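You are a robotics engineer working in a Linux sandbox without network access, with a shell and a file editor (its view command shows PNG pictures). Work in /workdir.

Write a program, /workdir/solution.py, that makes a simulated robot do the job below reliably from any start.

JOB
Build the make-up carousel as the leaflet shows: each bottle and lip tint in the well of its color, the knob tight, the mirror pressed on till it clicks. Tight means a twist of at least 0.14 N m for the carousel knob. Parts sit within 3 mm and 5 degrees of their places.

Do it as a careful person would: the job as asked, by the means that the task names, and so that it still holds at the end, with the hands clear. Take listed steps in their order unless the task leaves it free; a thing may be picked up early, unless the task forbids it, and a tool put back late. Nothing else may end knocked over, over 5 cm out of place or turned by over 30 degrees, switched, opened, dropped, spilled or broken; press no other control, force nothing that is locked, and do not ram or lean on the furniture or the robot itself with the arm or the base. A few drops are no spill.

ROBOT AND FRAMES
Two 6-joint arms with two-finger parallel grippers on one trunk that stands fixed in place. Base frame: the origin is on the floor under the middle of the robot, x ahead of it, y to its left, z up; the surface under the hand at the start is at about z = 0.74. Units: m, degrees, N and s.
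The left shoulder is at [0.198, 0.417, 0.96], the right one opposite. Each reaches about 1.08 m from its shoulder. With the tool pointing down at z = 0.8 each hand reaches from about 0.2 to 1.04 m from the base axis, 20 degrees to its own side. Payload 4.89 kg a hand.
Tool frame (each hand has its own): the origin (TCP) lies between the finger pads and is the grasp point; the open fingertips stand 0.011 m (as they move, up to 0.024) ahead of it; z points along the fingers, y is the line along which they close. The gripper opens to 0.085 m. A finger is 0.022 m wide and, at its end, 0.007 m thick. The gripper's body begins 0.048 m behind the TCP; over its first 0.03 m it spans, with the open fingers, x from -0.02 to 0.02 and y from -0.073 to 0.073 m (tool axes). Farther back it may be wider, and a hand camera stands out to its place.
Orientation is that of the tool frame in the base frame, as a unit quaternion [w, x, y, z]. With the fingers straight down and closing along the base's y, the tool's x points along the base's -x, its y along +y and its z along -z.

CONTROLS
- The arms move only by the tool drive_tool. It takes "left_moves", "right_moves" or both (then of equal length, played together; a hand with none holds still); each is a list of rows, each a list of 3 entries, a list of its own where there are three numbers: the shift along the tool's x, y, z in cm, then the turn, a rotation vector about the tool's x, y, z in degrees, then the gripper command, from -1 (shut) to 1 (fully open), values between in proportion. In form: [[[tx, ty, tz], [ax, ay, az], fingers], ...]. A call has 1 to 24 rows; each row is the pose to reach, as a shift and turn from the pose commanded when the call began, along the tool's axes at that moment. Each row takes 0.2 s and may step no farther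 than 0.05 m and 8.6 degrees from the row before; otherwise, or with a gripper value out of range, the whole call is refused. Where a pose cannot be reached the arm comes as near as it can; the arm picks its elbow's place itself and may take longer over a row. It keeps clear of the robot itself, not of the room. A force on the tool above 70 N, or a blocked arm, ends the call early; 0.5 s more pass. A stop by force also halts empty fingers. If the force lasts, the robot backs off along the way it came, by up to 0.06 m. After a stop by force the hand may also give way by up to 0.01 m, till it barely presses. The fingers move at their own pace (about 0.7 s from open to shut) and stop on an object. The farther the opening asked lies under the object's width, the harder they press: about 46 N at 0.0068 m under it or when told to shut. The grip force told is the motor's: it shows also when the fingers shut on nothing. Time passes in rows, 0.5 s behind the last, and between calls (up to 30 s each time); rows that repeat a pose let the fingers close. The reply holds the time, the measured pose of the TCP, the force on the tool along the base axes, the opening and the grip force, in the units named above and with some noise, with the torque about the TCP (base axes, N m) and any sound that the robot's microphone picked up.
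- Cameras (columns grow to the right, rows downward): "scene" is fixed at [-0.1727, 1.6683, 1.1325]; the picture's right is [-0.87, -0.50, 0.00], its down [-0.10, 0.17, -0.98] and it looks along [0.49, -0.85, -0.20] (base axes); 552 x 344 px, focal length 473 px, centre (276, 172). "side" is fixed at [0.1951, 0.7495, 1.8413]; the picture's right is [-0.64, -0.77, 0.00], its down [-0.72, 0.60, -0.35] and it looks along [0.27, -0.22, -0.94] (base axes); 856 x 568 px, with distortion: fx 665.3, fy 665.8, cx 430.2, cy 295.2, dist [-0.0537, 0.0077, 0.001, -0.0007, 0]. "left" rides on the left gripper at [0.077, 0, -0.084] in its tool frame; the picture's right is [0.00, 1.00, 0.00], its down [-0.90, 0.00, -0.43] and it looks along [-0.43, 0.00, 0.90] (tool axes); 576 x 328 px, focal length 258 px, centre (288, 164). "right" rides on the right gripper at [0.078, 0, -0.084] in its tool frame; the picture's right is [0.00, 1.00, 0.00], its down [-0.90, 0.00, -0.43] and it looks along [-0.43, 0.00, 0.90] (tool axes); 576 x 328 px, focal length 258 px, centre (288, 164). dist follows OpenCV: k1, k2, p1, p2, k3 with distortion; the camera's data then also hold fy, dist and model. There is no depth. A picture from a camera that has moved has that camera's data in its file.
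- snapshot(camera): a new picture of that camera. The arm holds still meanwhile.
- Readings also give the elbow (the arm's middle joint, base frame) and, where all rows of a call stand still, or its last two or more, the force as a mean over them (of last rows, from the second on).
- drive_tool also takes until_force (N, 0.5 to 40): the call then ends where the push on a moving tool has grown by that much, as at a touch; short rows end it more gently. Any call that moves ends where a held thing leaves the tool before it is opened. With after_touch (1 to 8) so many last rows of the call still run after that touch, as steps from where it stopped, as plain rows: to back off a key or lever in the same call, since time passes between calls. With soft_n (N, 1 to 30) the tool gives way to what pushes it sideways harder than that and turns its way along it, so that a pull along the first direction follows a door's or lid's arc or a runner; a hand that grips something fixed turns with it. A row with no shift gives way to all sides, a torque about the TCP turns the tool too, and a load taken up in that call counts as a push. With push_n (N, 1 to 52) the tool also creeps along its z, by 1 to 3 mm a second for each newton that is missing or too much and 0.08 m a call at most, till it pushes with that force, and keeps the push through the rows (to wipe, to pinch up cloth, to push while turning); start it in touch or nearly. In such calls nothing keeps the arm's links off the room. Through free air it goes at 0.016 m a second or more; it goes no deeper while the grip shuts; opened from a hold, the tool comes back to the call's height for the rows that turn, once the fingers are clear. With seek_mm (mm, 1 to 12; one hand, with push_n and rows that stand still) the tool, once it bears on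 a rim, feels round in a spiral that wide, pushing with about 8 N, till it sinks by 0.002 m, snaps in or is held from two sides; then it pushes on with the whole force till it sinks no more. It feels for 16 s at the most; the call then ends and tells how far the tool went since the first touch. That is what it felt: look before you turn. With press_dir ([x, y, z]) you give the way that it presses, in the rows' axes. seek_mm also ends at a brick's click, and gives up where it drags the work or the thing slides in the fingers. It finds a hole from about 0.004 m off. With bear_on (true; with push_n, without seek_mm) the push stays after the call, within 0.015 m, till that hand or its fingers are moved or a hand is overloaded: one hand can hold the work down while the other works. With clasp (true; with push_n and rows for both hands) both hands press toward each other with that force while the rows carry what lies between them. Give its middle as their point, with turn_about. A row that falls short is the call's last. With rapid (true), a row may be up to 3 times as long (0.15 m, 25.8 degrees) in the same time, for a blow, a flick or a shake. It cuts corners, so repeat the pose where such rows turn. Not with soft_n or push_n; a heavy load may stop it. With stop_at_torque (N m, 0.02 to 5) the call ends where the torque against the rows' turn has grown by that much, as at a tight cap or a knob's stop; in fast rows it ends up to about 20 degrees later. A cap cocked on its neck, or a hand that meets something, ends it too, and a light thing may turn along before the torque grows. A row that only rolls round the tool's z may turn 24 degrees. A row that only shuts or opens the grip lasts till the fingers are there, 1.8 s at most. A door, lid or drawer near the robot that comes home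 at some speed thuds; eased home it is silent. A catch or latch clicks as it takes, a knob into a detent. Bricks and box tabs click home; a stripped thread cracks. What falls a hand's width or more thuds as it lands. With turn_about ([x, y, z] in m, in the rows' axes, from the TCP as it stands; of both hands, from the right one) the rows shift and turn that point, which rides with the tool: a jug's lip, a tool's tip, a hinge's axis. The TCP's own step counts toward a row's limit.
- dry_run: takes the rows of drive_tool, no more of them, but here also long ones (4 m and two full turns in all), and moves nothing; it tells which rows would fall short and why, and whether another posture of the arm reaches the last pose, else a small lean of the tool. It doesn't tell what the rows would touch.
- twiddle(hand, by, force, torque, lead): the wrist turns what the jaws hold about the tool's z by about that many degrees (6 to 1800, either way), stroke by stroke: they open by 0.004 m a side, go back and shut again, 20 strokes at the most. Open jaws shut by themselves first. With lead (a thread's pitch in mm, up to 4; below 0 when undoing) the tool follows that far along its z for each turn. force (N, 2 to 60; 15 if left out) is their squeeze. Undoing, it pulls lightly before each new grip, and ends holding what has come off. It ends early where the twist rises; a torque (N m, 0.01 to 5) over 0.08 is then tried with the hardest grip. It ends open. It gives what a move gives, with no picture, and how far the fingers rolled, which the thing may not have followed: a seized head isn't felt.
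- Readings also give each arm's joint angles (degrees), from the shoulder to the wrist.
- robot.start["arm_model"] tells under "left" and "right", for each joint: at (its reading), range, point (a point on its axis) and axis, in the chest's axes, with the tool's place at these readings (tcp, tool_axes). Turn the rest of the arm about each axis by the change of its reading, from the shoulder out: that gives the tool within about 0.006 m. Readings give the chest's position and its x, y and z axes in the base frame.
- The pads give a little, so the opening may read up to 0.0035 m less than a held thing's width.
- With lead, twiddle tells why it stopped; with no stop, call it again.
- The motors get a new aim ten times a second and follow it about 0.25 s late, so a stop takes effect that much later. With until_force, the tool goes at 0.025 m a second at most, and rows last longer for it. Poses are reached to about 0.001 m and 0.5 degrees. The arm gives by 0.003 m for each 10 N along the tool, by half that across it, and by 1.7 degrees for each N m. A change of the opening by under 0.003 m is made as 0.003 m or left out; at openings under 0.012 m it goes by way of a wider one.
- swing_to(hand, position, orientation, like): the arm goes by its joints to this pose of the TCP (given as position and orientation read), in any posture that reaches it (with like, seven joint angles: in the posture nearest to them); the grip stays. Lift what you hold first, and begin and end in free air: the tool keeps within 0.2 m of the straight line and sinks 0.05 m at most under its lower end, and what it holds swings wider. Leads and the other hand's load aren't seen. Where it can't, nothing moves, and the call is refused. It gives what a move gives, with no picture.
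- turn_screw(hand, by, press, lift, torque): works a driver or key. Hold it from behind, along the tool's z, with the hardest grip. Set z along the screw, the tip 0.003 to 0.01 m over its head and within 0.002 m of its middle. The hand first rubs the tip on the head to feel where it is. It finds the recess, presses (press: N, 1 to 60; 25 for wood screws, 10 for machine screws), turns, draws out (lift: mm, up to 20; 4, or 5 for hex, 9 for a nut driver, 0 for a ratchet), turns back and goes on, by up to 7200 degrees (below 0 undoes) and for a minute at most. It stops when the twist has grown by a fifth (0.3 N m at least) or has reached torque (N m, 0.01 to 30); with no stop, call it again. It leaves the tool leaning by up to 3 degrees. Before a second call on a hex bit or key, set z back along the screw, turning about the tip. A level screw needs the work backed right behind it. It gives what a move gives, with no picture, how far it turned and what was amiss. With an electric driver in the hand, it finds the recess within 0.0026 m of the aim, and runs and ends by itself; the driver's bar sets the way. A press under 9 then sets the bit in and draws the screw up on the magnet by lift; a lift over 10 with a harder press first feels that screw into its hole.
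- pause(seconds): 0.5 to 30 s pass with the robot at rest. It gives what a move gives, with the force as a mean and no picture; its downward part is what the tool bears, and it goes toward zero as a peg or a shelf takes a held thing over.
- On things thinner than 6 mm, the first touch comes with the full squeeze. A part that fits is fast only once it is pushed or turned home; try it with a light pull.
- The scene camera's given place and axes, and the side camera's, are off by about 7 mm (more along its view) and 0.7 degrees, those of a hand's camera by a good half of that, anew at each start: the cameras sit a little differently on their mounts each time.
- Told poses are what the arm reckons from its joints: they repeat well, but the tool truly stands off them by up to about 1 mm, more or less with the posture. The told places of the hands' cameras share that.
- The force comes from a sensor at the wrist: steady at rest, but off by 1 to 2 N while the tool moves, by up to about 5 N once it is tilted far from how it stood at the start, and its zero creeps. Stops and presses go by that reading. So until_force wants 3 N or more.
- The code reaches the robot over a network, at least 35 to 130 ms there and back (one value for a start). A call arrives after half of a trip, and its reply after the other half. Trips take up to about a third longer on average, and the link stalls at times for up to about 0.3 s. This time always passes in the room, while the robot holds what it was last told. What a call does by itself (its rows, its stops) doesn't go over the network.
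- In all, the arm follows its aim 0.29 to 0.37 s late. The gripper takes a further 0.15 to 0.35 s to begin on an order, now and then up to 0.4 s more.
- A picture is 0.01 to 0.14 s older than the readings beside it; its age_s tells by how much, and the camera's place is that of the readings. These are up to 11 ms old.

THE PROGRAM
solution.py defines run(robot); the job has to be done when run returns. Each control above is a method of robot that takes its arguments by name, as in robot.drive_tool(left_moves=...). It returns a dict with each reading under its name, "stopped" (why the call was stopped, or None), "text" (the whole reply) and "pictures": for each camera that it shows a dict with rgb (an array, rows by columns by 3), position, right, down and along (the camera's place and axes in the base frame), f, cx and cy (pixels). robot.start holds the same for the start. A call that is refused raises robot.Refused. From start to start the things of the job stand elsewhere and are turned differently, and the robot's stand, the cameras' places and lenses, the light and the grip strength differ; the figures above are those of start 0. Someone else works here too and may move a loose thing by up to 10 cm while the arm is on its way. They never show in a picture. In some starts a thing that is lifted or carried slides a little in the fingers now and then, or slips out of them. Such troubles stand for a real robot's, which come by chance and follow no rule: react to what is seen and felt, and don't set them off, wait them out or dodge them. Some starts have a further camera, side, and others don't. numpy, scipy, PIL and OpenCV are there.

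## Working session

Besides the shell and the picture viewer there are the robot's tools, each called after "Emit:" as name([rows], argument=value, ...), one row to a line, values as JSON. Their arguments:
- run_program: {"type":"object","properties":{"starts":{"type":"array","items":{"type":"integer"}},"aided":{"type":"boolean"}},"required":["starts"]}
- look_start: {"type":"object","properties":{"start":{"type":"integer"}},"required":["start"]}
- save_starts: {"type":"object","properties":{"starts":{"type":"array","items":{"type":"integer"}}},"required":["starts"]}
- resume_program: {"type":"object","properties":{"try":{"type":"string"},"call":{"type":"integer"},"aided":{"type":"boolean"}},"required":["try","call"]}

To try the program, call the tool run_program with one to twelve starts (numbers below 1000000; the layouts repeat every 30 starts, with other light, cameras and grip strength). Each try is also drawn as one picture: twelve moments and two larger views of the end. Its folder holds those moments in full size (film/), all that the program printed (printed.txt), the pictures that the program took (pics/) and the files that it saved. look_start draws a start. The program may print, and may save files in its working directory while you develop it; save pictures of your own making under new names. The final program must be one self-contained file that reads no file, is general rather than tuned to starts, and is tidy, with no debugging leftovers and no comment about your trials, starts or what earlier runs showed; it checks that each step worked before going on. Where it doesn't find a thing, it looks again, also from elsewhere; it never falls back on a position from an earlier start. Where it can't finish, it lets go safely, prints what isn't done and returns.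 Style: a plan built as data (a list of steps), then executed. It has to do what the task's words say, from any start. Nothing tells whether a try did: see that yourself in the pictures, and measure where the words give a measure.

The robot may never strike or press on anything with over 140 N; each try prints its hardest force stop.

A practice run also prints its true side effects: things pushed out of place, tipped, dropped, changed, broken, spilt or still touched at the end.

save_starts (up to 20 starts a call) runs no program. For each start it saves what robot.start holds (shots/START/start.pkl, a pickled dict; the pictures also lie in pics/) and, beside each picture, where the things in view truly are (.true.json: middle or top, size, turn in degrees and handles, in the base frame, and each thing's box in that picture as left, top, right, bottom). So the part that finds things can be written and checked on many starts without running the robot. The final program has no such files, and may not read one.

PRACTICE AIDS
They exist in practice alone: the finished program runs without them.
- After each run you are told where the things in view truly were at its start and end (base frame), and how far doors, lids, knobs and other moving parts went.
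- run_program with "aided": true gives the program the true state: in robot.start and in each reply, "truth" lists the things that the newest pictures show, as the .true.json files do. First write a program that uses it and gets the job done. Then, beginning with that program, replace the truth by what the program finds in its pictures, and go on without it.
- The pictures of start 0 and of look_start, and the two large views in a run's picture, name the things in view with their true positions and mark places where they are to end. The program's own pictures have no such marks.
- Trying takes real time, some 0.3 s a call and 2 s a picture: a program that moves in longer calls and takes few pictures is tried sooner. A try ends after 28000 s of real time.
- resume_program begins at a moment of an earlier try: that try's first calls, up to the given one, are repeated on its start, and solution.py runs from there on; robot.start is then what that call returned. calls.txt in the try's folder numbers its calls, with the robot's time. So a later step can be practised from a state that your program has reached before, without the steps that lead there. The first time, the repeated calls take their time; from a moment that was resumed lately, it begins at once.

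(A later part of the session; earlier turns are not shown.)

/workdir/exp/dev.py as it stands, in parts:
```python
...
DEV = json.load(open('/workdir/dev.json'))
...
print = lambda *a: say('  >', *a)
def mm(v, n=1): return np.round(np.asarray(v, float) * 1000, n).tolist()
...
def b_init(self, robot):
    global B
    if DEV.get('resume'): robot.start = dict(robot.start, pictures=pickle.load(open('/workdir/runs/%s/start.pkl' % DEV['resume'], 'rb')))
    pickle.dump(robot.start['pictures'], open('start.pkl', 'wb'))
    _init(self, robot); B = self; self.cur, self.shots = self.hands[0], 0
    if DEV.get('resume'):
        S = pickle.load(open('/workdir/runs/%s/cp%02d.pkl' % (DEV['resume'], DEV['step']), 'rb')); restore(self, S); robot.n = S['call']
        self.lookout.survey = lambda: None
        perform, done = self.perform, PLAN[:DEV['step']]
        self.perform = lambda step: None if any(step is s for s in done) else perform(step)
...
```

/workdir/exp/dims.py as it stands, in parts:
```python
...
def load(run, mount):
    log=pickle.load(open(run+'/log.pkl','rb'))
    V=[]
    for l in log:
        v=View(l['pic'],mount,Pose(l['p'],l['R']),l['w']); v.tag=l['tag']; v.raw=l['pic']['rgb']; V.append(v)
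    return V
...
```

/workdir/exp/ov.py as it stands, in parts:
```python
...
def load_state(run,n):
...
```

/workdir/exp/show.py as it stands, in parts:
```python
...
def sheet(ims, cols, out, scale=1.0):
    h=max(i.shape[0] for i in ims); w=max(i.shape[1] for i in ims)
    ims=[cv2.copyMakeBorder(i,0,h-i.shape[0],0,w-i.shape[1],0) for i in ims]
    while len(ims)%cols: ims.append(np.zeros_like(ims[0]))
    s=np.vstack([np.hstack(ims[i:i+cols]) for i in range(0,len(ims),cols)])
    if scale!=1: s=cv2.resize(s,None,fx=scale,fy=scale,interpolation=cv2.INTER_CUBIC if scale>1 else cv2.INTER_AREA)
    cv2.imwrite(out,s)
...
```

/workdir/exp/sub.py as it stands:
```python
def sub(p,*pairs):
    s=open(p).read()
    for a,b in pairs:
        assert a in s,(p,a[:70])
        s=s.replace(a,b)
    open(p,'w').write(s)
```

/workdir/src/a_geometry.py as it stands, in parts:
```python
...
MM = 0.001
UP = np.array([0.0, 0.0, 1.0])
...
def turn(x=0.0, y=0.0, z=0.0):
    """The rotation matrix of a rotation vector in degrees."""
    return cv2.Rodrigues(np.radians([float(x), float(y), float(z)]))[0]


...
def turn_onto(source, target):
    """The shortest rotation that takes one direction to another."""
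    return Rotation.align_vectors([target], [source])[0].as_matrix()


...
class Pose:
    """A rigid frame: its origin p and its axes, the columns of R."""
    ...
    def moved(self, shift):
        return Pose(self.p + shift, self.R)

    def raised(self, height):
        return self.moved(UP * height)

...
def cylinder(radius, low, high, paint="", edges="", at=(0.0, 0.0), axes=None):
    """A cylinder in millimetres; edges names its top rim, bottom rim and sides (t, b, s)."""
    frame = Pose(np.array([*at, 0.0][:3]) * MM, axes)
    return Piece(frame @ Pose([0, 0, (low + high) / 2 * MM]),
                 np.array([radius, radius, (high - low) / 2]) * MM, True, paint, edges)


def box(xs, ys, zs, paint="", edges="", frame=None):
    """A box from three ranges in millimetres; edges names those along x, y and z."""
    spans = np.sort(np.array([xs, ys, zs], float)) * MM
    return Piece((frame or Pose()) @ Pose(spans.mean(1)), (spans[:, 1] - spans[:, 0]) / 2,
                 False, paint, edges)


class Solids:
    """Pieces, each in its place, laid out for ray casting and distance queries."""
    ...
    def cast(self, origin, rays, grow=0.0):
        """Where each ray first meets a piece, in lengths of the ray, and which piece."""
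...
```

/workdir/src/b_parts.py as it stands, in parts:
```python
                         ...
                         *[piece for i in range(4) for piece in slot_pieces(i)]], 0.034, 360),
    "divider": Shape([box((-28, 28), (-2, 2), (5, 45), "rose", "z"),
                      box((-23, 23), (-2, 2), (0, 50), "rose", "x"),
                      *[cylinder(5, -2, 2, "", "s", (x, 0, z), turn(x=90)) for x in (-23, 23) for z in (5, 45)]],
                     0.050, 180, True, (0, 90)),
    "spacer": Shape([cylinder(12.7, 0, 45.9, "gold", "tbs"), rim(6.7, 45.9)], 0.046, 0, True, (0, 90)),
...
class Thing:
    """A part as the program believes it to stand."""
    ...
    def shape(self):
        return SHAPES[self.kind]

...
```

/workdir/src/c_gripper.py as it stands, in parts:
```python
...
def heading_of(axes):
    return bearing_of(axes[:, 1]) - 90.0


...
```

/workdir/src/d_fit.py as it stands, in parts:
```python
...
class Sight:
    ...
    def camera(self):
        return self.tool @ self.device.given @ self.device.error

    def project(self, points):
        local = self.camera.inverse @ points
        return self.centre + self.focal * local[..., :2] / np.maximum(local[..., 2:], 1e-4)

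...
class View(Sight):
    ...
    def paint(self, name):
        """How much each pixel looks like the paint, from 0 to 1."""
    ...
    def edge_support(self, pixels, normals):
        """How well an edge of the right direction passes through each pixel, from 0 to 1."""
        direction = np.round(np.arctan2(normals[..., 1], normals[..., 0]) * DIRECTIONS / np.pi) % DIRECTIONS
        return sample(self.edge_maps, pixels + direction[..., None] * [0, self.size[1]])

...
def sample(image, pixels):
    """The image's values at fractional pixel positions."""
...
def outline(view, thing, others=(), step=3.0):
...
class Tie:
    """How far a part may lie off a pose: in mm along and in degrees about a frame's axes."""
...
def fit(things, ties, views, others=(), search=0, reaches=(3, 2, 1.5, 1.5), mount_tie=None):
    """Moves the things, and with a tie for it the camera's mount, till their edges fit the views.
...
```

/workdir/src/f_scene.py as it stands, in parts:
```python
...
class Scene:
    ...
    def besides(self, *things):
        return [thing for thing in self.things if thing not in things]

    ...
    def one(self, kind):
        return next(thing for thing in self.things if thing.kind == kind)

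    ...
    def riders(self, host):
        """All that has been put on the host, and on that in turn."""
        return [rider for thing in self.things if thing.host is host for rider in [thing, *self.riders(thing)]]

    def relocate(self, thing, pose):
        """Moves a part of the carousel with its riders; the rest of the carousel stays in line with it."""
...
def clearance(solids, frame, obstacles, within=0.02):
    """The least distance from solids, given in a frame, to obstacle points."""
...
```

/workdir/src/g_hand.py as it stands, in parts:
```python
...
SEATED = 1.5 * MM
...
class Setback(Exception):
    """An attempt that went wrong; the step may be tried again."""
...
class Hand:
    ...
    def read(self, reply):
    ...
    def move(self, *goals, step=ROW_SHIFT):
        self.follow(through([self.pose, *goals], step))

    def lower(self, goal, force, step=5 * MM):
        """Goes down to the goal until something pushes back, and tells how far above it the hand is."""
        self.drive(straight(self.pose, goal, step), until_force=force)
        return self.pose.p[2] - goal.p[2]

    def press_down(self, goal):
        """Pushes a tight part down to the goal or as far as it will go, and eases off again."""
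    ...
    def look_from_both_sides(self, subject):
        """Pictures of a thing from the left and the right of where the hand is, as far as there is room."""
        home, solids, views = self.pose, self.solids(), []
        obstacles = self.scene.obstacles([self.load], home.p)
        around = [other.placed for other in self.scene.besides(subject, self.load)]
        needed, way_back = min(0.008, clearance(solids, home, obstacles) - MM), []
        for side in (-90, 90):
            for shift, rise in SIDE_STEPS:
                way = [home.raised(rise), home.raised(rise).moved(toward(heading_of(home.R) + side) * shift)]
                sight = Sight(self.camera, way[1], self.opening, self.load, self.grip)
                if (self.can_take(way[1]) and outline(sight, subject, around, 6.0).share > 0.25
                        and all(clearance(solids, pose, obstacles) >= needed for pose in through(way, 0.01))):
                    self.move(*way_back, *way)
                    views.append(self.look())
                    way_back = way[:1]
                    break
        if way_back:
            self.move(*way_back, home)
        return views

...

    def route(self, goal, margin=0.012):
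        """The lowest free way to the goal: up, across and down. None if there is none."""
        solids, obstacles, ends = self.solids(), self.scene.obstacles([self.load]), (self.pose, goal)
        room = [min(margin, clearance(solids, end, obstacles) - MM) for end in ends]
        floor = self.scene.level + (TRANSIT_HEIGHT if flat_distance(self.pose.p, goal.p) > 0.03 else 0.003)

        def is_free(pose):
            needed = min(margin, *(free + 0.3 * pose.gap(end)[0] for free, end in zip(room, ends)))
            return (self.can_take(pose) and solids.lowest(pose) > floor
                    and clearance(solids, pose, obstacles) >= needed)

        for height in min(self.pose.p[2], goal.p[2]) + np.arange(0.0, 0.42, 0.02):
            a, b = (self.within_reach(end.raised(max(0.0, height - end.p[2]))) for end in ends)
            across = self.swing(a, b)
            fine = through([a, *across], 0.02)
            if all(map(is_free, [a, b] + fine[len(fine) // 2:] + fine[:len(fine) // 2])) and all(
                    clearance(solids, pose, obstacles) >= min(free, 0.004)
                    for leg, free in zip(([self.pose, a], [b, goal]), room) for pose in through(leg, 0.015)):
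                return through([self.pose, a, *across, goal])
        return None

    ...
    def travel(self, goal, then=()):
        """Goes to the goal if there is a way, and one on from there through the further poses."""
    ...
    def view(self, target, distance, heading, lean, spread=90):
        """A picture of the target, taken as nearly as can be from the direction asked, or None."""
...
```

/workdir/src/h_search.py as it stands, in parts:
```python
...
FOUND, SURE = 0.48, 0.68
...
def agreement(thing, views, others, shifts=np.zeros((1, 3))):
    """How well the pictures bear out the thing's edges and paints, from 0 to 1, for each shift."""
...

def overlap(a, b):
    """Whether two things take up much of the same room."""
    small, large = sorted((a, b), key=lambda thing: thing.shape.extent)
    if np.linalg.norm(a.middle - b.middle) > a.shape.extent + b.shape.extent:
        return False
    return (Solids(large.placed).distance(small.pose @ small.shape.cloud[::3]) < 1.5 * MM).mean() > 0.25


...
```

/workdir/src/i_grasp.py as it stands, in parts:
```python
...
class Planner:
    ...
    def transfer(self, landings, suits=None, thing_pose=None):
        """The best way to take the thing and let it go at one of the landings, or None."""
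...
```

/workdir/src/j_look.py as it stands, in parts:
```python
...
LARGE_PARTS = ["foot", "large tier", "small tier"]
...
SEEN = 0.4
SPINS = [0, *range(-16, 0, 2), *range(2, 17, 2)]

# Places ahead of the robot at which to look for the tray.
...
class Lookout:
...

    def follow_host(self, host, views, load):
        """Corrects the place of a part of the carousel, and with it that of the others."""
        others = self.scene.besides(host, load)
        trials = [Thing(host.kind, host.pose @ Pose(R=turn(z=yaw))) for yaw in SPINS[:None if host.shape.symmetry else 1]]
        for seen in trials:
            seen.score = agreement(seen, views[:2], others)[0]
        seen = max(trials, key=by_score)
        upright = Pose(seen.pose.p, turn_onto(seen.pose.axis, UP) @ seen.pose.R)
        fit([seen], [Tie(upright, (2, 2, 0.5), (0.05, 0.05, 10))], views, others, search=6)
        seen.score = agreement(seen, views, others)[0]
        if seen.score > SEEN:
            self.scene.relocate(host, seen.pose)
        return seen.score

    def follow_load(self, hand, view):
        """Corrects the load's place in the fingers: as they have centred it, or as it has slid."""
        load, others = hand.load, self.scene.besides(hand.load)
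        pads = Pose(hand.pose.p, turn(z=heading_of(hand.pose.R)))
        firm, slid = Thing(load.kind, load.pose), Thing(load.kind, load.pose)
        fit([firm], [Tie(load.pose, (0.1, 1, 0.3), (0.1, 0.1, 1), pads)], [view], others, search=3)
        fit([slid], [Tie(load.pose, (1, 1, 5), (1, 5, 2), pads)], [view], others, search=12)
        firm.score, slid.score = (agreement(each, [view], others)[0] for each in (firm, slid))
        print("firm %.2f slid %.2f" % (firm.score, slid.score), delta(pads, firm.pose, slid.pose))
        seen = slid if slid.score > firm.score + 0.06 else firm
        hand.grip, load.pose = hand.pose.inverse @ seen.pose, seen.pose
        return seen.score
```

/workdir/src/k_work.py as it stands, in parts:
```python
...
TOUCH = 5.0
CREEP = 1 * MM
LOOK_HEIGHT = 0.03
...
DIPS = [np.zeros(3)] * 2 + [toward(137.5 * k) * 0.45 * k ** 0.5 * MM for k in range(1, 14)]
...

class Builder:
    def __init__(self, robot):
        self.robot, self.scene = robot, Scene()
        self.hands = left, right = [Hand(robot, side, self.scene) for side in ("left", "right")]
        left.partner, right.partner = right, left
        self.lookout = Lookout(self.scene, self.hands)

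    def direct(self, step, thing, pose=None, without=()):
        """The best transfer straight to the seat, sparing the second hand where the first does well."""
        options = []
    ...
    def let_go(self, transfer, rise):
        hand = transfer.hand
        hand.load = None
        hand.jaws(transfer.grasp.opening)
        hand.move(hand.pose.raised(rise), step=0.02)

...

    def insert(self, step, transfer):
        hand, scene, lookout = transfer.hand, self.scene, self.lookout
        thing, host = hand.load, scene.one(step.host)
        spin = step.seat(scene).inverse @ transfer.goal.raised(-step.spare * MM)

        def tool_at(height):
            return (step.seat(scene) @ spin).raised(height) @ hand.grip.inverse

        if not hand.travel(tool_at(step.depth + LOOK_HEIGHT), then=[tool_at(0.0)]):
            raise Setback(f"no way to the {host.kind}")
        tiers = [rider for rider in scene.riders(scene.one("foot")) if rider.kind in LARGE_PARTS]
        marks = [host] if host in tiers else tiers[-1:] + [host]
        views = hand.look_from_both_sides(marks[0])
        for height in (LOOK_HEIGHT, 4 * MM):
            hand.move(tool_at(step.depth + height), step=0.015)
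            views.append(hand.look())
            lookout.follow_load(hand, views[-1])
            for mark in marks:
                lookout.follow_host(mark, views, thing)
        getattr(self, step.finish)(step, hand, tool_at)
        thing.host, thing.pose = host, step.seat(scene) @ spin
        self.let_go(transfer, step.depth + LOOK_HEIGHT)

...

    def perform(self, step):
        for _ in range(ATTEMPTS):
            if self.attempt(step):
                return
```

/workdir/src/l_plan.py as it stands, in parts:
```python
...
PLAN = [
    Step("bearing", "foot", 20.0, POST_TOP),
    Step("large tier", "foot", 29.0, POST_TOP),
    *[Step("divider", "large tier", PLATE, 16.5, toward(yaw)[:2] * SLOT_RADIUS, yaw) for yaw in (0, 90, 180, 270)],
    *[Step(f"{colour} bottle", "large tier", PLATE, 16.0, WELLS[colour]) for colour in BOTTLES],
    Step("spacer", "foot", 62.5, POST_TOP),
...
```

```bash
cd /workdir; ./lg
```

```text
take #136 divider left c2 lean -0 world 0/0 tip [0,0,31.0] gap 6
seen divider 0.87 [0.96,-0.11,-0.12] [0,0,-0.2] t0
seen divider 0.81 [-0.87,0.1,-0.11] [0,0,0] t0
#146 uf7.0 z=803.7 F=[0.1,0.4,0.2] w=15.6 | 
seen divider 0.80 [-0.01,0,-0.05] [0,0,0] t0
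> firm 0.72 slid 0.73 [-1.4,0.02,1.12] [0,1.2,-0.1]
load 0.72 [0.01,0.16,0] [0,0,0.1] w4.0
> firm 0.78 slid 0.77 [-0.45,0.11,0.21] [0,0.4,0.1]
load 0.78 [0.01,-0.05,0.01] [0,0,-0.2] w4.0
host large tier 0.88 [0.44,-0.02,0] [0,0,5.7]
> firm 0.82 slid 0.82 [-0.34,-0.07,-0.32] [-0.1,0.3,-0.1]
load 0.82 [0,-0.1,0.01] [0,0,0.1] w4.0
host large tier 0.88 [-0.04,0,0.04] [0,0,0]
#164 uf3.5 z=843.8 F=[0.1,0.3,0] w=4.0 | 
#165 uf3.5 z=837.5 F=[0,0.5,0.9] w=4.0 | r 9: TOUCH
> divider left -0.7
CP 3 call 168 t=244 cpu=4 pic=9 divider
take #168 divider left c3 lean -0 world 0/0 tip [0,0,31.0] gap 6
seen divider 0.81 [0.59,0.1,-0.07] [0,0,0.1] t0
seen divider 0.84 [-0.61,-0.33,-0.4] [0,0,-0.5] t0
#178 uf7.0 z=805.1 F=[0,0.1,0.2] w=16.1 | 
seen divider 0.83 [-0.06,-0.08,-0.2] [0,0,-0.1] t0
> firm 0.69 slid 0.78 [-5.95,-0.03,-3.5] [-0.2,5.7,0]
load 0.78 [5.95,0.31,3.51] [0.2,5.7,0.1] w4.0
> firm 0.53 slid 0.50 [-3.22,0.42,1.44] [0.4,2.8,0.4]
load 0.53 [-0.01,0.25,-0.02] [0.1,0,0.7] w4.0
host large tier 0.79 [0.19,-0.31,-0.15] [0,0,0.3]
> firm 0.50 slid 0.53 [-0.21,0.24,1.53] [0.2,0.1,0.3]
load 0.5 [0,-0.06,-0.01] [0,0,-0.2] w4.0
host large tier 0.77 [-0.07,0.01,0.01] [0,0,0]
#195 { z=859.5 F=[-2.0,-1.7,14.9] w=4.0 | 
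#196 uf3.5 z=859.8 F=[0.4,1.0,1.5] w=4.0 | r 4: TOUCH
#197 { z=859.7 F=[-1.1,-0.6,11.6] w=4.0 | 
#198 uf3.5 z=859.9 F=[0.9,-0.1,0.8] w=4.0 | r 4: TOUCH
#199 { z=859.8 F=[0.3,-1.2,11.2] w=4.0 | 
#200 uf3.5 z=859.9 F=[1.0,-0.6,0.7] w=4.0 | r 4: TOUCH
#201 { z=859.6 F=[-0.6,-1.0,11.6] w=4.0 | 
#202 uf3.5 z=859.7 F=[0.8,0.6,0.9] w=4.0 | r 5: TOUCH
#203 { z=859.8 F=[-0.4,-0.9,11.7] w=4.0 | 
#204 uf3.5 z=859.8 F=[0.8,-0.3,1.3] w=4.0 | r 4: TOUCH
#205 { z=859.4 F=[0.3,-1.7,10.5] w=4.0 | 
#206 uf3.5 z=859.7 F=[1.6,-0.8,0.8] w=4.0 | r 4: TOUCH
#207 { z=859.3 F=[-2.1,-1.0,11.9] w=4.0 | 
#208 uf3.5 z=859.4 F=[0.6,1.0,1.4] w=4.0 | r 4: TOUCH
#209 { z=859.5 F=[-0.3,-1.3,11.4] w=4.0 | 
#210 uf3.5 z=859.7 F=[0,1.0,1.5] w=4.0 | r 5: TOUCH
#211 { z=859.0 F=[-0.6,0.1,10.1] w=4.0 | 
#212 uf3.5 z=859.3 F=[1.1,0.8,1.4] w=4.0 | r 4: TOUCH
#213 { z=859.6 F=[-2.6,-2.4,10.6] w=4.0 | 
#214 uf3.5 z=859.6 F=[0.7,-1.3,1.3] w=4.0 | r 4: TOUCH
#216 uf3.5 z=859.7 F=[-0.8,-0.3,1.9] w=4.0 | r 4: TOUCH
#217 { z=858.8 F=[-0.7,0.4,10.1] w=4.0 | 
#218 uf3.5 z=858.9 F=[1.2,-0.3,1.4] w=4.0 | r 4: TOUCH
#219 { z=859.5 F=[-1.5,-3.8,11.2] w=4.0 | 
#220 uf3.5 z=859.6 F=[0.2,0,0.6] w=4.0 | r 4: TOUCH
#222 uf3.5 z=859.1 F=[1.5,0.1,2.0] w=4.0 | r 3: TOUCH
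#223 { z=858.9 F=[-1.8,-0.9,10.7] w=4.0 | 
#224 uf3.5 z=858.9 F=[0.7,-1.1,1.4] w=4.0 | r 4: TOUCH
! perform the divider does not go in
```

```bash
cd /workdir/exp && export OMP_NUM_THREADS=1 OPENBLAS_NUM_THREADS=1; tail -1 ../runs/020_start1/log.txt; rm -f /workdir/pics/a.png; python ov.py 020 "[5,8,9,13,14,15,17,18]" 8 3 "258,90,318,290"; cp /workdir/pics/a.png /tmp/a1.png;  python ov.py 020 "[5,8,9,13,14,15,17,18]" 8 3 "258,90,318,290" n; python -c "
import cv2,numpy as np
cv2.imwrite('/workdir/pics/a.png',np.vstack([cv2.imread('/tmp/a1.png'),cv2.imread('/workdir/pics/a.png')]))"
```

```text
END t=309 cpu=7 wall=402 {'dry_run': 1, 'drive_tool': 198, 'snapshot': 8, 'pause': 1}
```

View /workdir/pics/a.png

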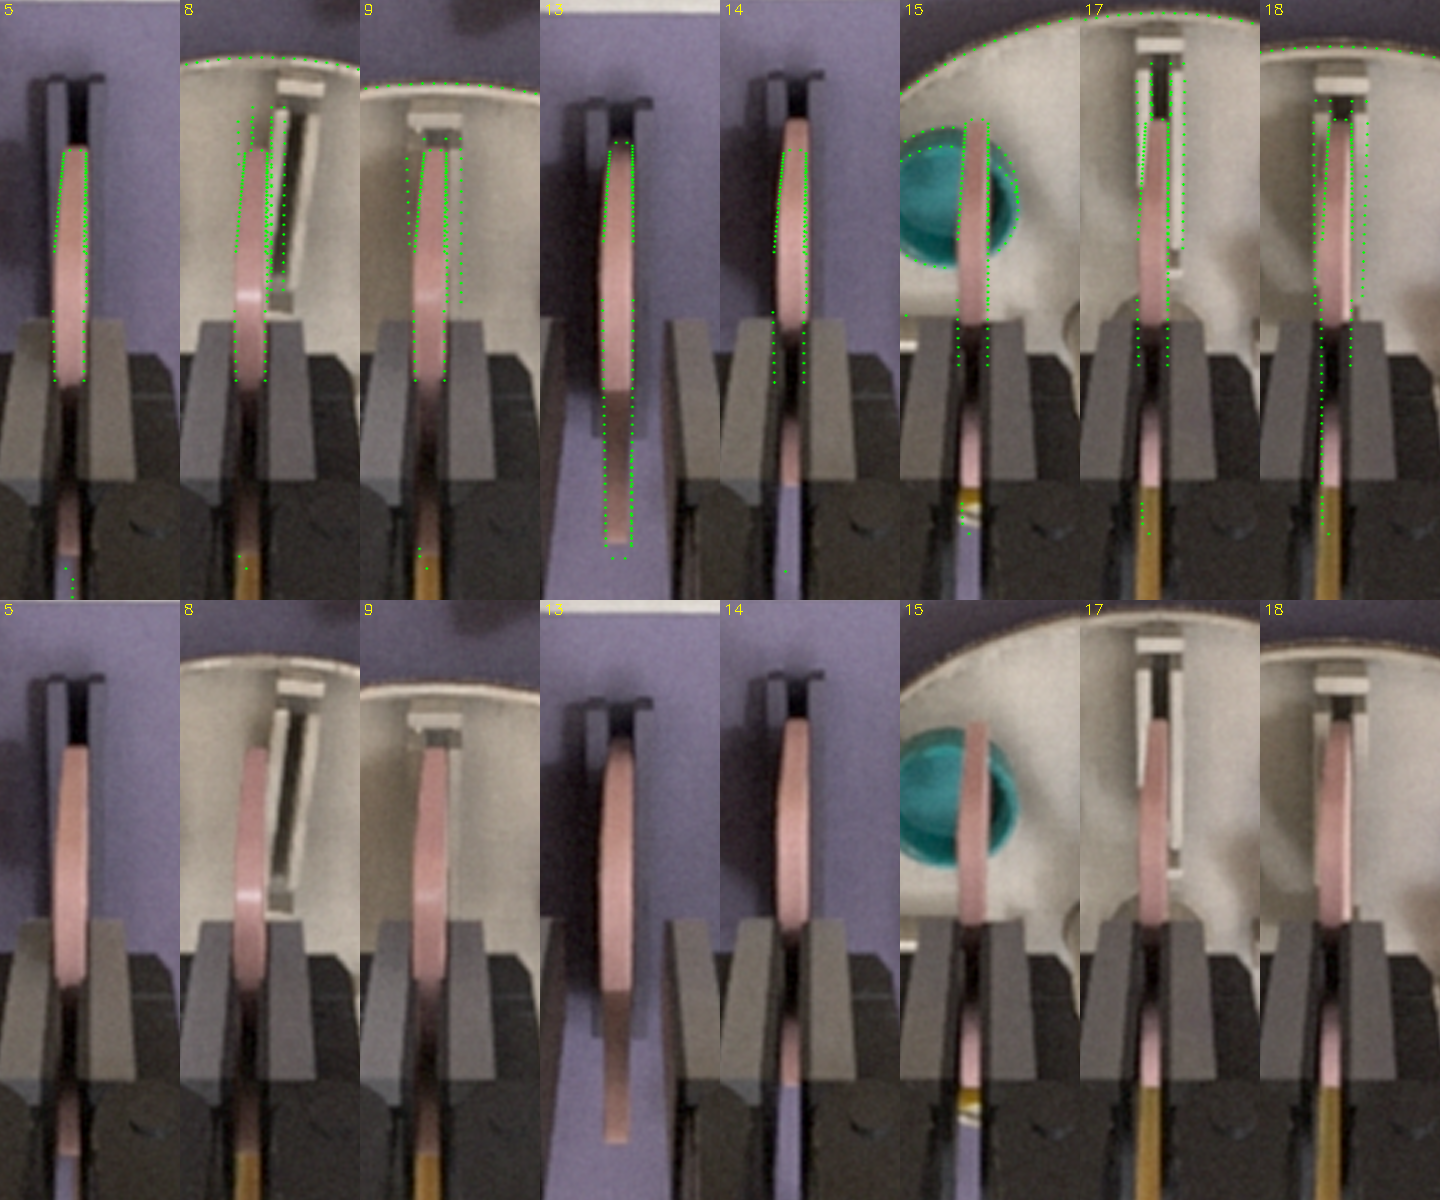

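```bash
cd /workdir/runs && for d in 008_*; do echo $d $(stat -c %y $(ls -tr $d/pics/* | head -1) | cut -c12-19) $(stat -c %y $d/film.png | cut -c12-19) $(tail -1 $d/calls.txt | cut -c1-40); done; head -c 900 020_start1/calls.txt | tail -c 500; echo; sed -n 137,170p 020_start1/calls.txt | cut -c1-60 | paste - - ; nproc; ps aux --sort=-%cpu | head -4 | cut -c1-150
```

```text
008_start0 00:00:00 00:00:00 77 87.5 s drive_tool
008_start10 00:00:00 00:00:00 65 62.2 s drive_tool
008_start12 00:00:00 00:00:00 201 87.2 s drive_tool
008_start13 00:00:00 00:00:00 71 61.8 s drive_tool
008_start16 00:00:00 00:00:00 77 85.4 s drive_tool
008_start17 00:00:00 00:00:00 71 59.0 s drive_tool
008_start2 00:00:00 00:00:00 207 92.4 s dry_run
008_start4 00:00:00 00:00:00 191 81.0 s drive_tool
008_start5 00:00:00 00:00:00 184 87.6 s drive_tool
008_start6 00:00:00 00:00:00 220 82.2 s drive_tool
008_start7 00:00:00 00:00:00 69 61.3 s drive_tool
008_start9 00:00:00 00:00:00 65 60.8 s drive_tool
s dry_run
23 26.3 s drive_tool
24 26.3 s snapshot
25 26.4 s dry_run
26 28.7 s drive_tool
27 28.8 s snapshot
28 28.8 s dry_run
29 30.3 s drive_tool
30 30.4 s snapshot
31 30.5 s dry_run
32 32.6 s drive_tool
33 32.6 s snapshot
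34 32.7 s dry_run
35 34.8 s drive_tool
36 34.9 s snapshot
37 35.0 s dry_run
38 36.9 s drive_tool
39 37.0 s snapshot
40 41.4 s dry_run
41 44.1 s drive_tool
42 44.2 s snapshot
43 44.3 s dry_run
44 46.4 s drive_tool
45 46.5 s snapshot
46 46.6 s dry_run
47 49.3 s drive_tool
48 49
137 204.8 s dry_run	138 208.0 s drive_tool
139 208.0 s snapshot	140 209.5 s drive_tool
141 209.5 s snapshot	142 210.9 s drive_tool
143 210.9 s snapshot	144 212.2 s drive_tool
145 213.5 s drive_tool	146 216.7 s drive_tool
147 216.7 s snapshot	148 218.0 s drive_tool
149 219.3 s drive_tool	150 220.9 s drive_tool
151 220.9 s snapshot	152 221.2 s dry_run
153 224.5 s drive_tool	154 225.8 s drive_tool
155 225.8 s snapshot	156 227.6 s drive_tool
157 227.7 s snapshot	158 229.1 s drive_tool
159 230.2 s drive_tool	160 230.2 s snapshot
161 232.6 s drive_tool	162 232.6 s snapshot
163 234.7 s drive_tool	164 237.0 s drive_tool
165 239.6 s drive_tool	166 240.9 s drive_tool
167 242.5 s drive_tool	168 243.5 s pause
169 244.0 s dry_run	170 246.7 s drive_tool
2
USER       PID %CPU %MEM    VSZ   RSS TTY      STAT START   TIME COMMAND
root         1  0.2  0.3  65520 13276 ?        S<Ll Jan01   0:26 /process_api --firecracker-init --addr 0.0.0.0:2024 --max-ws-buffer-size 32768 --bloc
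root      1499  0.1  0.0      0     0 ?        I    Jan01   0:19 [kdamond.0]
```

```bash
cd /workdir/exp && export OMP_NUM_THREADS=1 OPENBLAS_NUM_THREADS=1 && cat > q.py <<'E'
from ov import *
def cover(things,view):
    corners=np.vstack([view.project(t.pose@t.shape.cloud[::5]) for t in things])
    low,high=np.maximum(corners.min(0)-3,1),np.minimum(corners.max(0)+3,view.size-2)
    step=max(1.0,np.sqrt((high-low).prod())/60)
    px=np.stack(np.meshgrid(*(np.arange(a,b,step) for a,b in zip(low,high))),-1).reshape(-1,2)
    rays=view.rays(px); free=Solids(view.hand[0]).cast(view.camera.p,rays)[0]; out=[]
    for t in things:
        S=Solids(t.placed); d,i=S.cast(view.camera.p,rays); shown=d<free
        names=np.array([p.paint for p in S.pieces])[i]
        out.append(sum((sample(view.paint(n),px[shown&(names==n)])-0.35).sum() for n in set(names[shown])-{''}))
    return np.array(out)
for run,n,g in [('020_start1',5,5),('020_start1',8,8),('020_start1',9,9),('020_start1',14,14),('020_start1',17,14),('020_start1',18,14),('019_start1',28,28),('019_start1',30,30),('019_start1',35,35),('019_start1',37,37)]:
    v,T,S=load_state(run,n); G=Pose(*load_state(run,g)[2]['hands'][0][5]) if v.load else None
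    if G is None: print(n,'no load'); continue
    ss=np.arange(-4,26,2.); H=[Thing(v.load.kind,(v.tool@G).raised(-s*MM)) for s in ss]
    t0=time.time(); a=np.array([agreement(h,[v],[])[0] for h in H]); t1=time.time(); c=cover(H,v); c=c/c.max()
    print(n,v.load.kind,'agree',(a*100).round().astype(int).tolist(),ss[a.argmax()],'\n   cover',(c*100).round().astype(int).tolist(),ss[c.argmax()],ss[(a*c).argmax()],'%.2f %.2f'%(t1-t0,time.time()-t1))
E
python q.py
```

```text
5 divider agree [60, 64, 67, 70, 70, 69, 68, 67, 66, 65, 63, 62, 61, 60, 60] 2.0 
   cover [12, 37, 58, 74, 78, 88, 83, 86, 88, 95, 100, 97, 96, 97, 99] 16.0 16.0 0.10 0.04
8 divider agree [75, 76, 78, 77, 73, 69, 68, 65, 62, 59, 57, 55, 54, 51, 49] 0.0 
   cover [10, 35, 62, 60, 50, 59, 69, 67, 72, 79, 90, 100, 100, 98, 99] 18.0 18.0 0.09 0.03
9 divider agree [82, 81, 82, 79, 74, 70, 67, 65, 61, 58, 54, 52, 50, 47, 45] -4.0 
   cover [51, 65, 77, 80, 77, 77, 78, 79, 81, 87, 91, 91, 91, 94, 100] 24.0 2.0 0.09 0.03
14 divider agree [56, 59, 61, 63, 66, 68, 72, 75, 78, 80, 82, 84, 83, 81, 80] 18.0 
   cover [-21, -7, 7, 19, 27, 37, 51, 63, 73, 88, 100, 100, 95, 95, 96] 18.0 18.0 0.09 0.04
17 divider agree [41, 41, 41, 42, 42, 43, 44, 44, 46, 48, 48, 46, 45, 43, 41] 16.0 
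   cover [-551, -468, -377, -304, -219, -133, -74, -4, 40, 73, 100, 87, 82, 53, 15] 16.0 16.0 0.09 0.04
18 divider agree [56, 56, 57, 59, 59, 59, 59, 58, 58, 57, 55, 52, 48, 45, 43] 8.0 
   cover [-282, -226, -176, -130, -87, -34, 4, 42, 68, 81, 100, 89, 73, 53, 30] 16.0 16.0 0.09 0.04
28 bearing agree [21, 35, 66, 22, 19, 30, 32, 15, 10, 14, 18, 18, 17, 12, 14] 0.0 
   cover [100, 86, 76, 58, 40, 26, 16, 5, -4, -8, -9, -9, -7, -8, -10] -4.0 0.0 0.08 0.02
30 bearing agree [22, 35, 61, 20, 19, 32, 28, 15, 11, 14, 16, 18, 13, 13, 11] 0.0 
   cover [100, 86, 73, 57, 41, 29, 18, 9, 2, -3, -10, -13, -16, -20, -20] -4.0 0.0 0.08 0.02
35 large tier agree [50, 54, 69, 54, 42, 35, 32, 36, 31, 25, 25, 23, 21, 21, 22] 0.0 
   cover [99, 100, 97, 93, 89, 86, 82, 79, 75, 72, 69, 66, 64, 62, 59] -2.0 0.0 0.29 0.12
37 large tier agree [26, 27, 39, 31, 30, 29, 28, 31, 25, 21, 22, 21, 20, 19, 19] 0.0 
   cover [100, 99, 96, 93, 92, 91, 89, 86, 84, 81, 79, 76, 74, 72, 69] -4.0 0.0 0.29 0.12
```

```bash
cd /workdir/exp && export OMP_NUM_THREADS=1 OPENBLAS_NUM_THREADS=1 && cat > q.py <<'E'
from ov import *
def zoom(v,pt,w,h,S,pts):
    c=v.project(np.array(pt)); M=np.array([[S,0,w/2-c[0]*S],[0,S,h/2-c[1]*S]])
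    im=cv2.warpAffine(v.raw[:,:,::-1].copy(),M,(w,h),flags=cv2.INTER_CUBIC)
    for col,P in pts:
        for p in v.project(P)@M[:,:2].T+M[:,2]: cv2.circle(im,(int(p[0]*16),int(p[1]*16)),16,col,-1,cv2.LINE_AA,4)
    return im
ims=[]
for n,k in ((13,3),(10,3),(11,3)):
    v,T,S=load_state('020_start1',n); D=sorted([t for t in T if t.kind=='divider' and t.host is None],key=lambda t:t.pose.p[0])
    t=D[-1] if n==13 else D[0]; pts=[]
    for r,col in ((5,(0,255,0)),(8,(255,255,0))):
        a=np.radians(np.arange(0,91,15)); pts.append((col,np.vstack([t.pose@(np.stack([sx*(28-r+r*np.cos(a)),0*a+y,25+sz*(25-r+r*np.sin(a))],1)*MM) for sx in(-1,1) for sz in(-1,1) for y in (-2,2)])))
    ims.append(zoom(v,t.middle,480,620,4.5,pts))
sheet(ims,3,'/workdir/pics/a.png')
E
rm -f /workdir/pics/a.png; python q.py
```

```text
(no output)
```

View /workdir/pics/a.png

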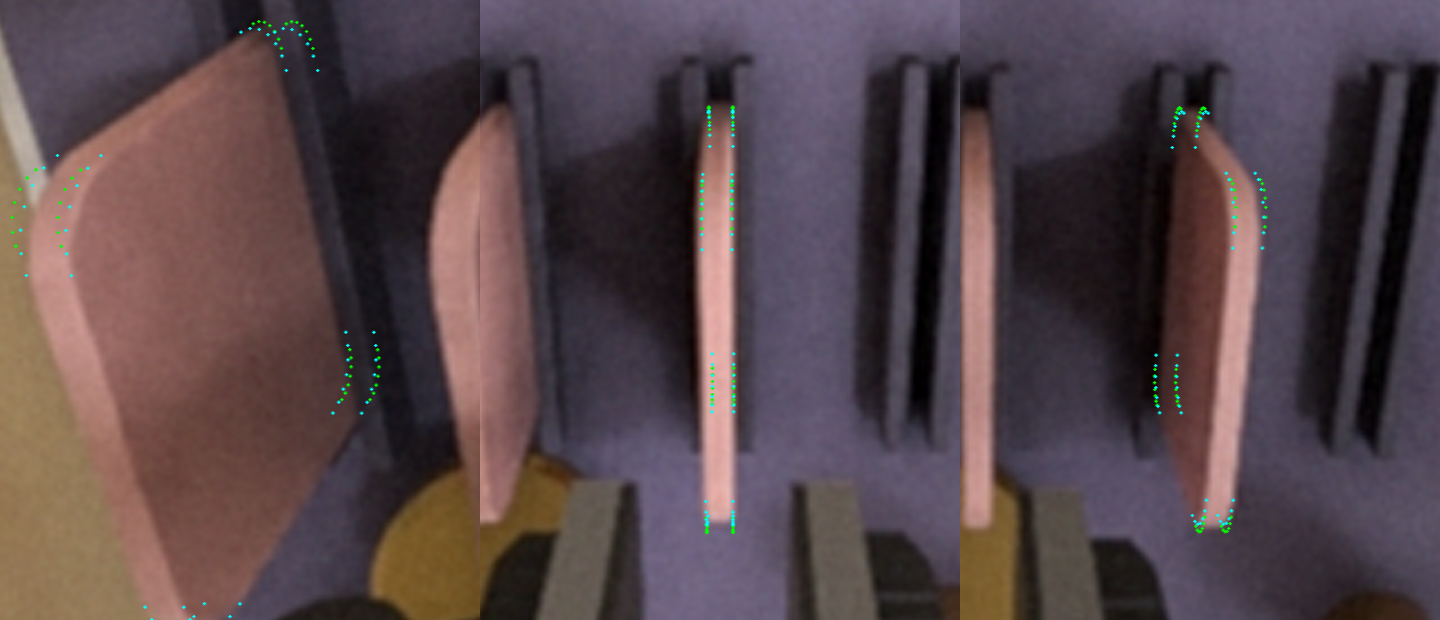

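```bash
cd /workdir && export OMP_NUM_THREADS=1 OPENBLAS_NUM_THREADS=1 && python - <<'E'
import sys; sys.path.insert(0,'exp')
from sub import sub
sub('src/b_parts.py',('''box((-28, 28), (-2, 2), (5, 45), "rose", "z"),
                      box((-23, 23), (-2, 2), (0, 50), "rose", "x"),
                      *[cylinder(5, -2, 2, "", "s", (x, 0, z), turn(x=90)) for x in (-23, 23) for z in (5, 45)]],
                     0.050''','''box((-28, 28), (-2, 2), (2, 40.5), "rose", "z"), box((-26, 26), (-2, 2), (0, 3), "rose"),
                      box((-18.5, 18.5), (-2, 2), (0, 50), "rose", "x"),
                      *[cylinder(radius, -2, 2, "rose", "s", (side * (28 - radius), 0, level), turn(x=90))
                        for side in (-1, 1) for radius, level in ((2, 2), (9.5, 40.5))]], 0.050'''))
E
cd exp; cat > q.py <<'E'
from ov import *
def moved_edges(view,t):
    e=outline(view,t,[],2.0); motion=((view.project(e.points-UP*MM)-e.pixels)*e.normals).sum(1)**2
    return motion@view.edge_support(e.pixels,e.normals)/(motion.sum()+1e-9)
for run,n,g in [('020_start1',5,5),('020_start1',8,8),('020_start1',9,9),('020_start1',14,14),('020_start1',17,14),('020_start1',18,14),('019_start1',28,28),('019_start1',30,30),('019_start1',35,35),('019_start1',37,37)]:
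    v,T,S=load_state(run,n); G=Pose(*load_state(run,g)[2]['hands'][0][5]) if v.load else None
    ss=np.arange(-2,25,.5); H=[Thing(v.load.kind,(v.tool@G).raised(-s*MM)) for s in ss]
    t1=time.time(); c=np.array([moved_edges(v,h) for h in H]); t2=time.time()
    pk=sorted([i for i in range(len(c)) if c[i]==c[max(0,i-3):i+4].max()],key=lambda i:-c[i])[:4]
    print(n,v.load.kind,[(float(ss[i]),round(float(c[i]),2),round(float(agreement(H[i],[v],[])[0]),2)) for i in pk],'%.2f'%(t2-t1))
E
python q.py;  python ov.py 019 "[35,37]" 2 1.2
```

```text
5 divider [(0.0, 0.5, 0.7), (12.0, 0.28, 0.64), (5.5, 0.26, 0.68), (16.5, 0.18, 0.63)] 0.14
8 divider [(1.0, 0.54, 0.76), (13.0, 0.33, 0.59), (16.5, 0.18, 0.56), (9.5, 0.06, 0.64)] 0.13
9 divider [(1.0, 0.5, 0.75), (11.5, 0.38, 0.6), (20.5, 0.17, 0.46)] 0.12
14 divider [(15.5, 0.32, 0.83), (5.0, 0.07, 0.7), (-2.0, 0.02, 0.64)] 0.12
17 divider [(14.0, 0.58, 0.48), (24.5, 0.02, 0.39), (2.5, 0.01, 0.44)] 0.12
18 divider [(14.0, 0.56, 0.53), (24.5, 0.19, 0.41), (11.0, 0.12, 0.55), (2.5, 0.05, 0.58)] 0.12
28 bearing [(0.0, 0.77, 0.66), (6.0, 0.36, 0.3), (8.0, 0.36, 0.32), (16.5, 0.25, 0.19)] 0.10
30 bearing [(0.0, 0.71, 0.61), (6.0, 0.37, 0.32), (17.5, 0.22, 0.18), (15.5, 0.21, 0.16)] 0.09
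35 large tier [(0.0, 0.81, 0.69), (5.0, 0.63, 0.38), (8.5, 0.52, 0.33), (15.0, 0.28, 0.25)] 0.62
37 large tier [(0.0, 0.6, 0.39), (5.0, 0.59, 0.3), (9.0, 0.53, 0.3), (15.5, 0.22, 0.22)] 0.61
```

View /workdir/pics/a.png

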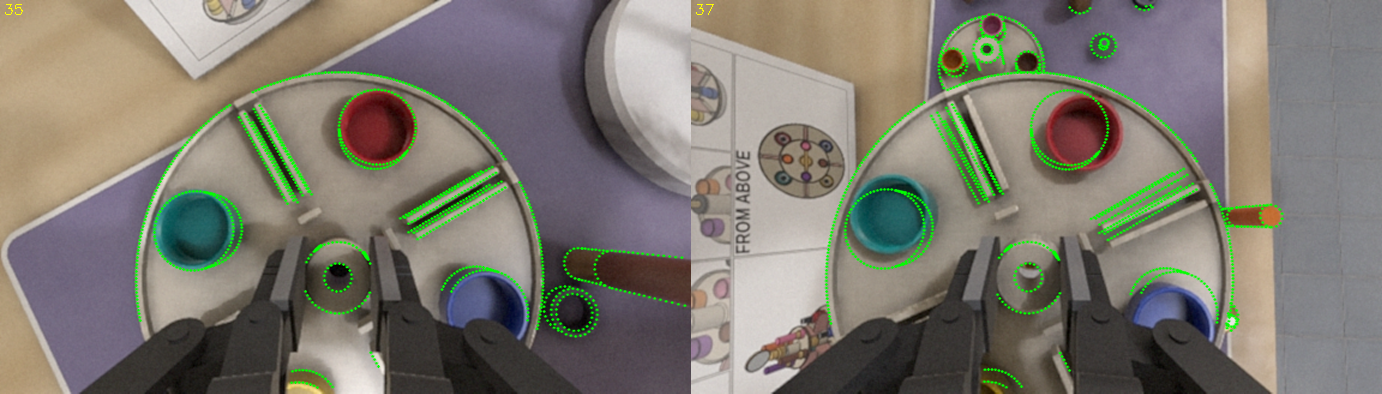

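```bash
cd /workdir && python - <<'E'
import sys; sys.path.insert(0,'exp')
from sub import sub
s=open('src/j_look.py').read()
a=s.index("    def follow_host(")
s=s[:a]+'''    def follow_host(self, host, views, load):
        """Corrects the place of a part of the carousel, and with it that of the others."""
        others = self.scene.besides(host, load)
        seen = best_spin(host, views[-2:], others, NEAR_SPINS)
        if seen.score < SURE:
            seen = best_spin(seen, views[-1:], others, ALL_SPINS)
        upright = Pose(seen.pose.p, turn_onto(seen.pose.axis, UP) @ seen.pose.R)
        fit([seen], [Tie(upright, (2, 2, 0.5), (0.05, 0.05, 10))], views, others, search=6)
        seen.score = agreement(seen, views, others)[0]
        if seen.score > SEEN:
            self.scene.relocate(host, seen.pose)
        return seen.score

    def follow_load(self, hand, view):
        """Corrects the load's place in the fingers: as they have centred it, or as it has slid or swung."""
        load, others = hand.load, self.scene.besides(hand.load)
        pads = Pose(hand.pose.p, turn(z=heading_of(hand.pose.R)))
        firm, loose = ((0.1, 1, 0.5), (0.1, 0.1, 2)), ((1, 1, 3), (1, 5, 2))
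        held = best_spin(load, [view], others, NEAR_SPINS).pose
        slid = max((held.raised(-drop) for drop in SLIDES),
                   key=lambda pose: level_edge_support(Thing(load.kind, pose), view))
        trials = []
        for pose, freedom, doubt in ((held, firm, 1.0), (slid, firm, 1.1), (held, loose, 1.25), (slid, loose, 1.35)):
            seen = Thing(load.kind, pose)
            fit([seen], [Tie(pose, *freedom, pads)], [view], others, search=3 if freedom is firm else 10)
            seen.score = agreement(seen, [view], others)[0]
            trials.append((seen.score * level_edge_support(seen, view) ** 0.5 / doubt, seen))
        print("merits", np.round([t[0] for t in trials], 2).tolist(), "slide", mm(held.p[2] - slid.p[2]))
        seen = max(trials, key=lambda trial: trial[0])[1]
        hand.grip, load.pose = hand.pose.inverse @ seen.pose, seen.pose
        return seen.score
'''
s=s.replace("SPINS = [0, *range(-16, 0, 2), *range(2, 17, 2)]\n","NEAR_SPINS, ALL_SPINS = range(-12, 13, 2), range(0, 360, 3)\nSLIDES = np.arange(-3, 26, 0.5) * MM\n")
open('src/j_look.py','w').write(s)
sub('src/h_search.py',('''def overlap(a, b):''','''def best_spin(thing, views, others, spins):
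    """The thing as the views show it to be turned about its axis, if it is a tier."""
    trials = [Thing(thing.kind, thing.pose @ Pose(R=turn(z=spin)))
              for spin in (spins if thing.shape.symmetry == 360 else [0])]
    for trial in trials:
        trial.score = agreement(trial, views, others)[0]
    return max(trials, key=by_score)


def level_edge_support(thing, view):
    """How well the view bears out those edges of the thing that tell its height."""
    edges = outline(view, thing, step=2.0 if thing.shape.extent < 0.05 else 6.0)
    weights = ((view.project(edges.points - UP * MM) - edges.pixels) * edges.normals).sum(1) ** 2
    return weights @ view.edge_support(edges.pixels, edges.normals) / (weights.sum() + 1e-9)


def overlap(a, b):'''))
sub('src/g_hand.py',('''                    way_back = way[:1]
                    break
        if way_back:
            self.move(*way_back, home)
''','''                    way_back = way[:1] if rise else []
                    break
        if way_back:
            self.move(*way_back)
'''),('''    def route(self, goal, margin=0.012):
        """The lowest free way to the goal: up, across and down. None if there is none."""
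''','''    def route(self, goal):
        """The lowest free way to the goal: up, across and down. None if there is none."""
        margin = 0.024 if self.load else 0.012
'''),("min(margin, clearance(solids, end, obstacles) - MM)","clearance(solids, end, obstacles, margin + MM) - MM"),("clearance(solids, pose, obstacles) >= needed)\n\n        for height","clearance(solids, pose, obstacles, margin) >= needed - 1e-6)\n\n        for height"))
s=open('src/k_work.py').read()
a=s.index("    def insert("); b=s.index("    def perform(")
s=s[:a]+'''    def insert(self, step, transfer):
        hand, scene = transfer.hand, self.scene
        fitting = Fitting(step, transfer, self.lookout)
        if not hand.travel(fitting.tool_at(step.depth + LOOK_HEIGHT), then=[fitting.tool_at(0.0)]):
            raise Setback(f"no way to the {step.host}")
        thing = hand.load
        fitting.line_up()
        getattr(fitting, step.finish)()
        thing.host, thing.pose = scene.one(step.host), fitting.seat
        self.let_go(transfer, step.depth + LOOK_HEIGHT)

'''+s[b:]
s=s.replace('''class Builder:
''','''class Fitting:
    """The last stretch of a held part's way, from just over its host to its seat."""

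    def __init__(self, step, transfer, lookout):
        self.step, self.hand, self.lookout, self.scene = step, transfer.hand, lookout, lookout.scene
        self.spin = step.seat(self.scene).inverse @ transfer.goal.raised(-step.spare * MM)
        host = self.scene.one(step.host)
        tiers = [rider for rider in self.scene.riders(self.scene.one("foot")) if rider.kind in LARGE_PARTS]
        self.marks = [host] if host in tiers else tiers[-1:] + [host]
        self.views = []

    @property
    def seat(self):
        return self.step.seat(self.scene) @ self.spin

    def tool_at(self, height):
        """Where the tool is when the part is that high over its seat."""
        return self.seat.raised(height) @ self.hand.grip.inverse

    @property
    def height(self):
        return self.hand.pose.p[2] - self.tool_at(0.0).p[2]

    def look(self):
        self.views.append(self.hand.look())
        self.lookout.follow_load(self.hand, self.views[-1])
        for mark in self.marks:
            self.lookout.follow_host(mark, self.views, self.hand.load)

    def line_up(self):
        hand, depth = self.hand, self.step.depth
        if self.marks[-1].shape.symmetry == 0:
            self.views += hand.look_from_both_sides(self.marks[0])
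            hand.move(self.tool_at(depth + LOOK_HEIGHT))
        self.look()
        hand.move(self.tool_at(depth + 0.015), step=0.015)
        hand.lower(self.tool_at(depth + 4 * MM), TOUCH)
        self.look()

    def find_way_in(self, bite=5 * MM):
        """Dips the part into its opening, a little to one side and another where it catches."""
        hand, depth = self.hand, self.step.depth
        for offset in DIPS:
            hand.move(self.tool_at(depth + 2.5 * MM).moved(offset))
            if hand.lower(self.tool_at(depth - bite).moved(offset), 3.5, CREEP) < bite / 2:
                return
            hand.move(hand.pose.raised(5 * MM))
            self.views = []
            self.look()
        raise Setback(f"the {self.step.kind} does not go in")

    def slide(self):
        """Lowers the part to its seat, and presses it there if it is a tight fit."""
        hand, spare = self.hand, self.step.spare * MM
        self.find_way_in()
        goal = hand.pose.raised(spare - self.height)
        if self.height > spare + 8 * MM:
            hand.lower(goal.raised(4 * MM), TOUCH)
        hand.lower(goal.raised(0.0 if spare else -3 * MM), 3.5, CREEP)
        if self.height > spare + SEATED:
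            hand.press_down(goal)
        print(self.step.kind, "left", mm(self.height))
        if self.height > spare + 2 * SEATED:
            raise Setback(f"the {self.step.kind} does not go home")

    def screw(self):
        self.hand.move(self.tool_at(self.step.depth + 2.5 * MM))
        self.hand.look()
        raise Setback("stop")

    def press(self):
        self.hand.move(self.tool_at(self.step.depth + 2.5 * MM))
        self.hand.look()
        raise Setback("stop")


class Builder:
''')
open('src/k_work.py','w').write(s)
sub('exp/dev.py',("done = self.perform, PLAN[:DEV['step']]","done = self.perform, PLAN[:DEV['step']] + [PLAN[i] for i in DEV.get('skip', [])]"))
E
echo '{"until":13,"text":120,"resume":"019_start1","step":2,"skip":[2,3,4,5,7,8,9]}' > dev.json; ./build.sh exp/dev.py
```

```text
(no output)
```

Emit:
resume_program(try="019_start1", call=136, aided=true)

```text
start 1: the program ran to its end; ended at 404 s after 158 calls; force stops 0; side effects: mc knob is still touched; picture: runs/021_start1/film.png
truly, at the start (base frame, m): carousel foot middle [0.774, 0.16, 0.829], turned -135.0 degrees; turntable bearing middle [0.735, 0.388, 0.752], turned -163.0 degrees; large carousel tier middle [0.95, 0.315, 0.765], turned -135.0 degrees; carousel divider middle [0.509, -0.064, 0.773], turned -135.0 degrees; carousel divider middle [0.535, -0.089, 0.773], turned -135.0 degrees; carousel divider middle [0.56, -0.115, 0.773], turned -135.0 degrees; carousel divider middle [0.585, -0.14, 0.773], turned -135.0 degrees; red nail lacquer middle [0.675, 0.244, 0.779], turned 154.0 degrees; teal nail lacquer middle [0.887, 0.516, 0.779], turned 167.0 degrees; yellow nail lacquer middle [0.716, 0.283, 0.779], turned -133.0 degrees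; blue nail lacquer middle [0.876, 0.439, 0.779], turned -135.0 degrees; carousel spacer middle [0.561, 0.006, 0.771], turned -160.0 degrees; small carousel tier middle [0.682, -0.003, 0.767], turned -135.0 degrees; pink lip tint middle [0.387, 0.017, 0.781], turned 138.0 degrees; orange lip tint middle [0.615, 0.273, 0.781], turned 146.0 degrees; purple lip tint middle [0.438, 0.074, 0.781], turned -111.0 degrees
truly, at the end (base frame, m): carousel foot middle [0.774, 0.16, 0.829], turned -135.0 degrees; large carousel tier middle [0.773, 0.16, 0.794], turned 161.0 degrees; carousel divider middle [0.509, -0.064, 0.773], turned -135.0 degrees; carousel divider middle [0.535, -0.089, 0.773], turned -135.0 degrees; carousel divider middle [0.56, -0.115, 0.773], turned -135.0 degrees; carousel divider middle [0.585, -0.14, 0.773], turned -135.0 degrees; red nail lacquer middle [0.714, 0.133, 0.813], turned 135.0 degrees; teal nail lacquer middle [0.887, 0.516, 0.779], turned 167.0 degrees; yellow nail lacquer middle [0.716, 0.283, 0.779], turned -133.0 degrees; blue nail lacquer middle [0.876, 0.439, 0.779], turned -135.0 degrees; carousel spacer middle [0.774, 0.16, 0.834], turned -143.0 degrees; small carousel tier middle [0.773, 0.16, 0.876], turned 161.0 degrees; pink lip tint middle [0.388, 0.017, 0.781], turned 138.0 degrees; orange lip tint middle [0.615, 0.273, 0.781], turned 146.0 degrees; purple lip tint middle [0.438, 0.074, 0.781], turned -111.0 degrees; brown lip tint middle [0.821, 0.282, 0.781], turned -60.0 degrees
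EXC in screw
    raise Setback("stop")
<run_path>.Setback: stop
```

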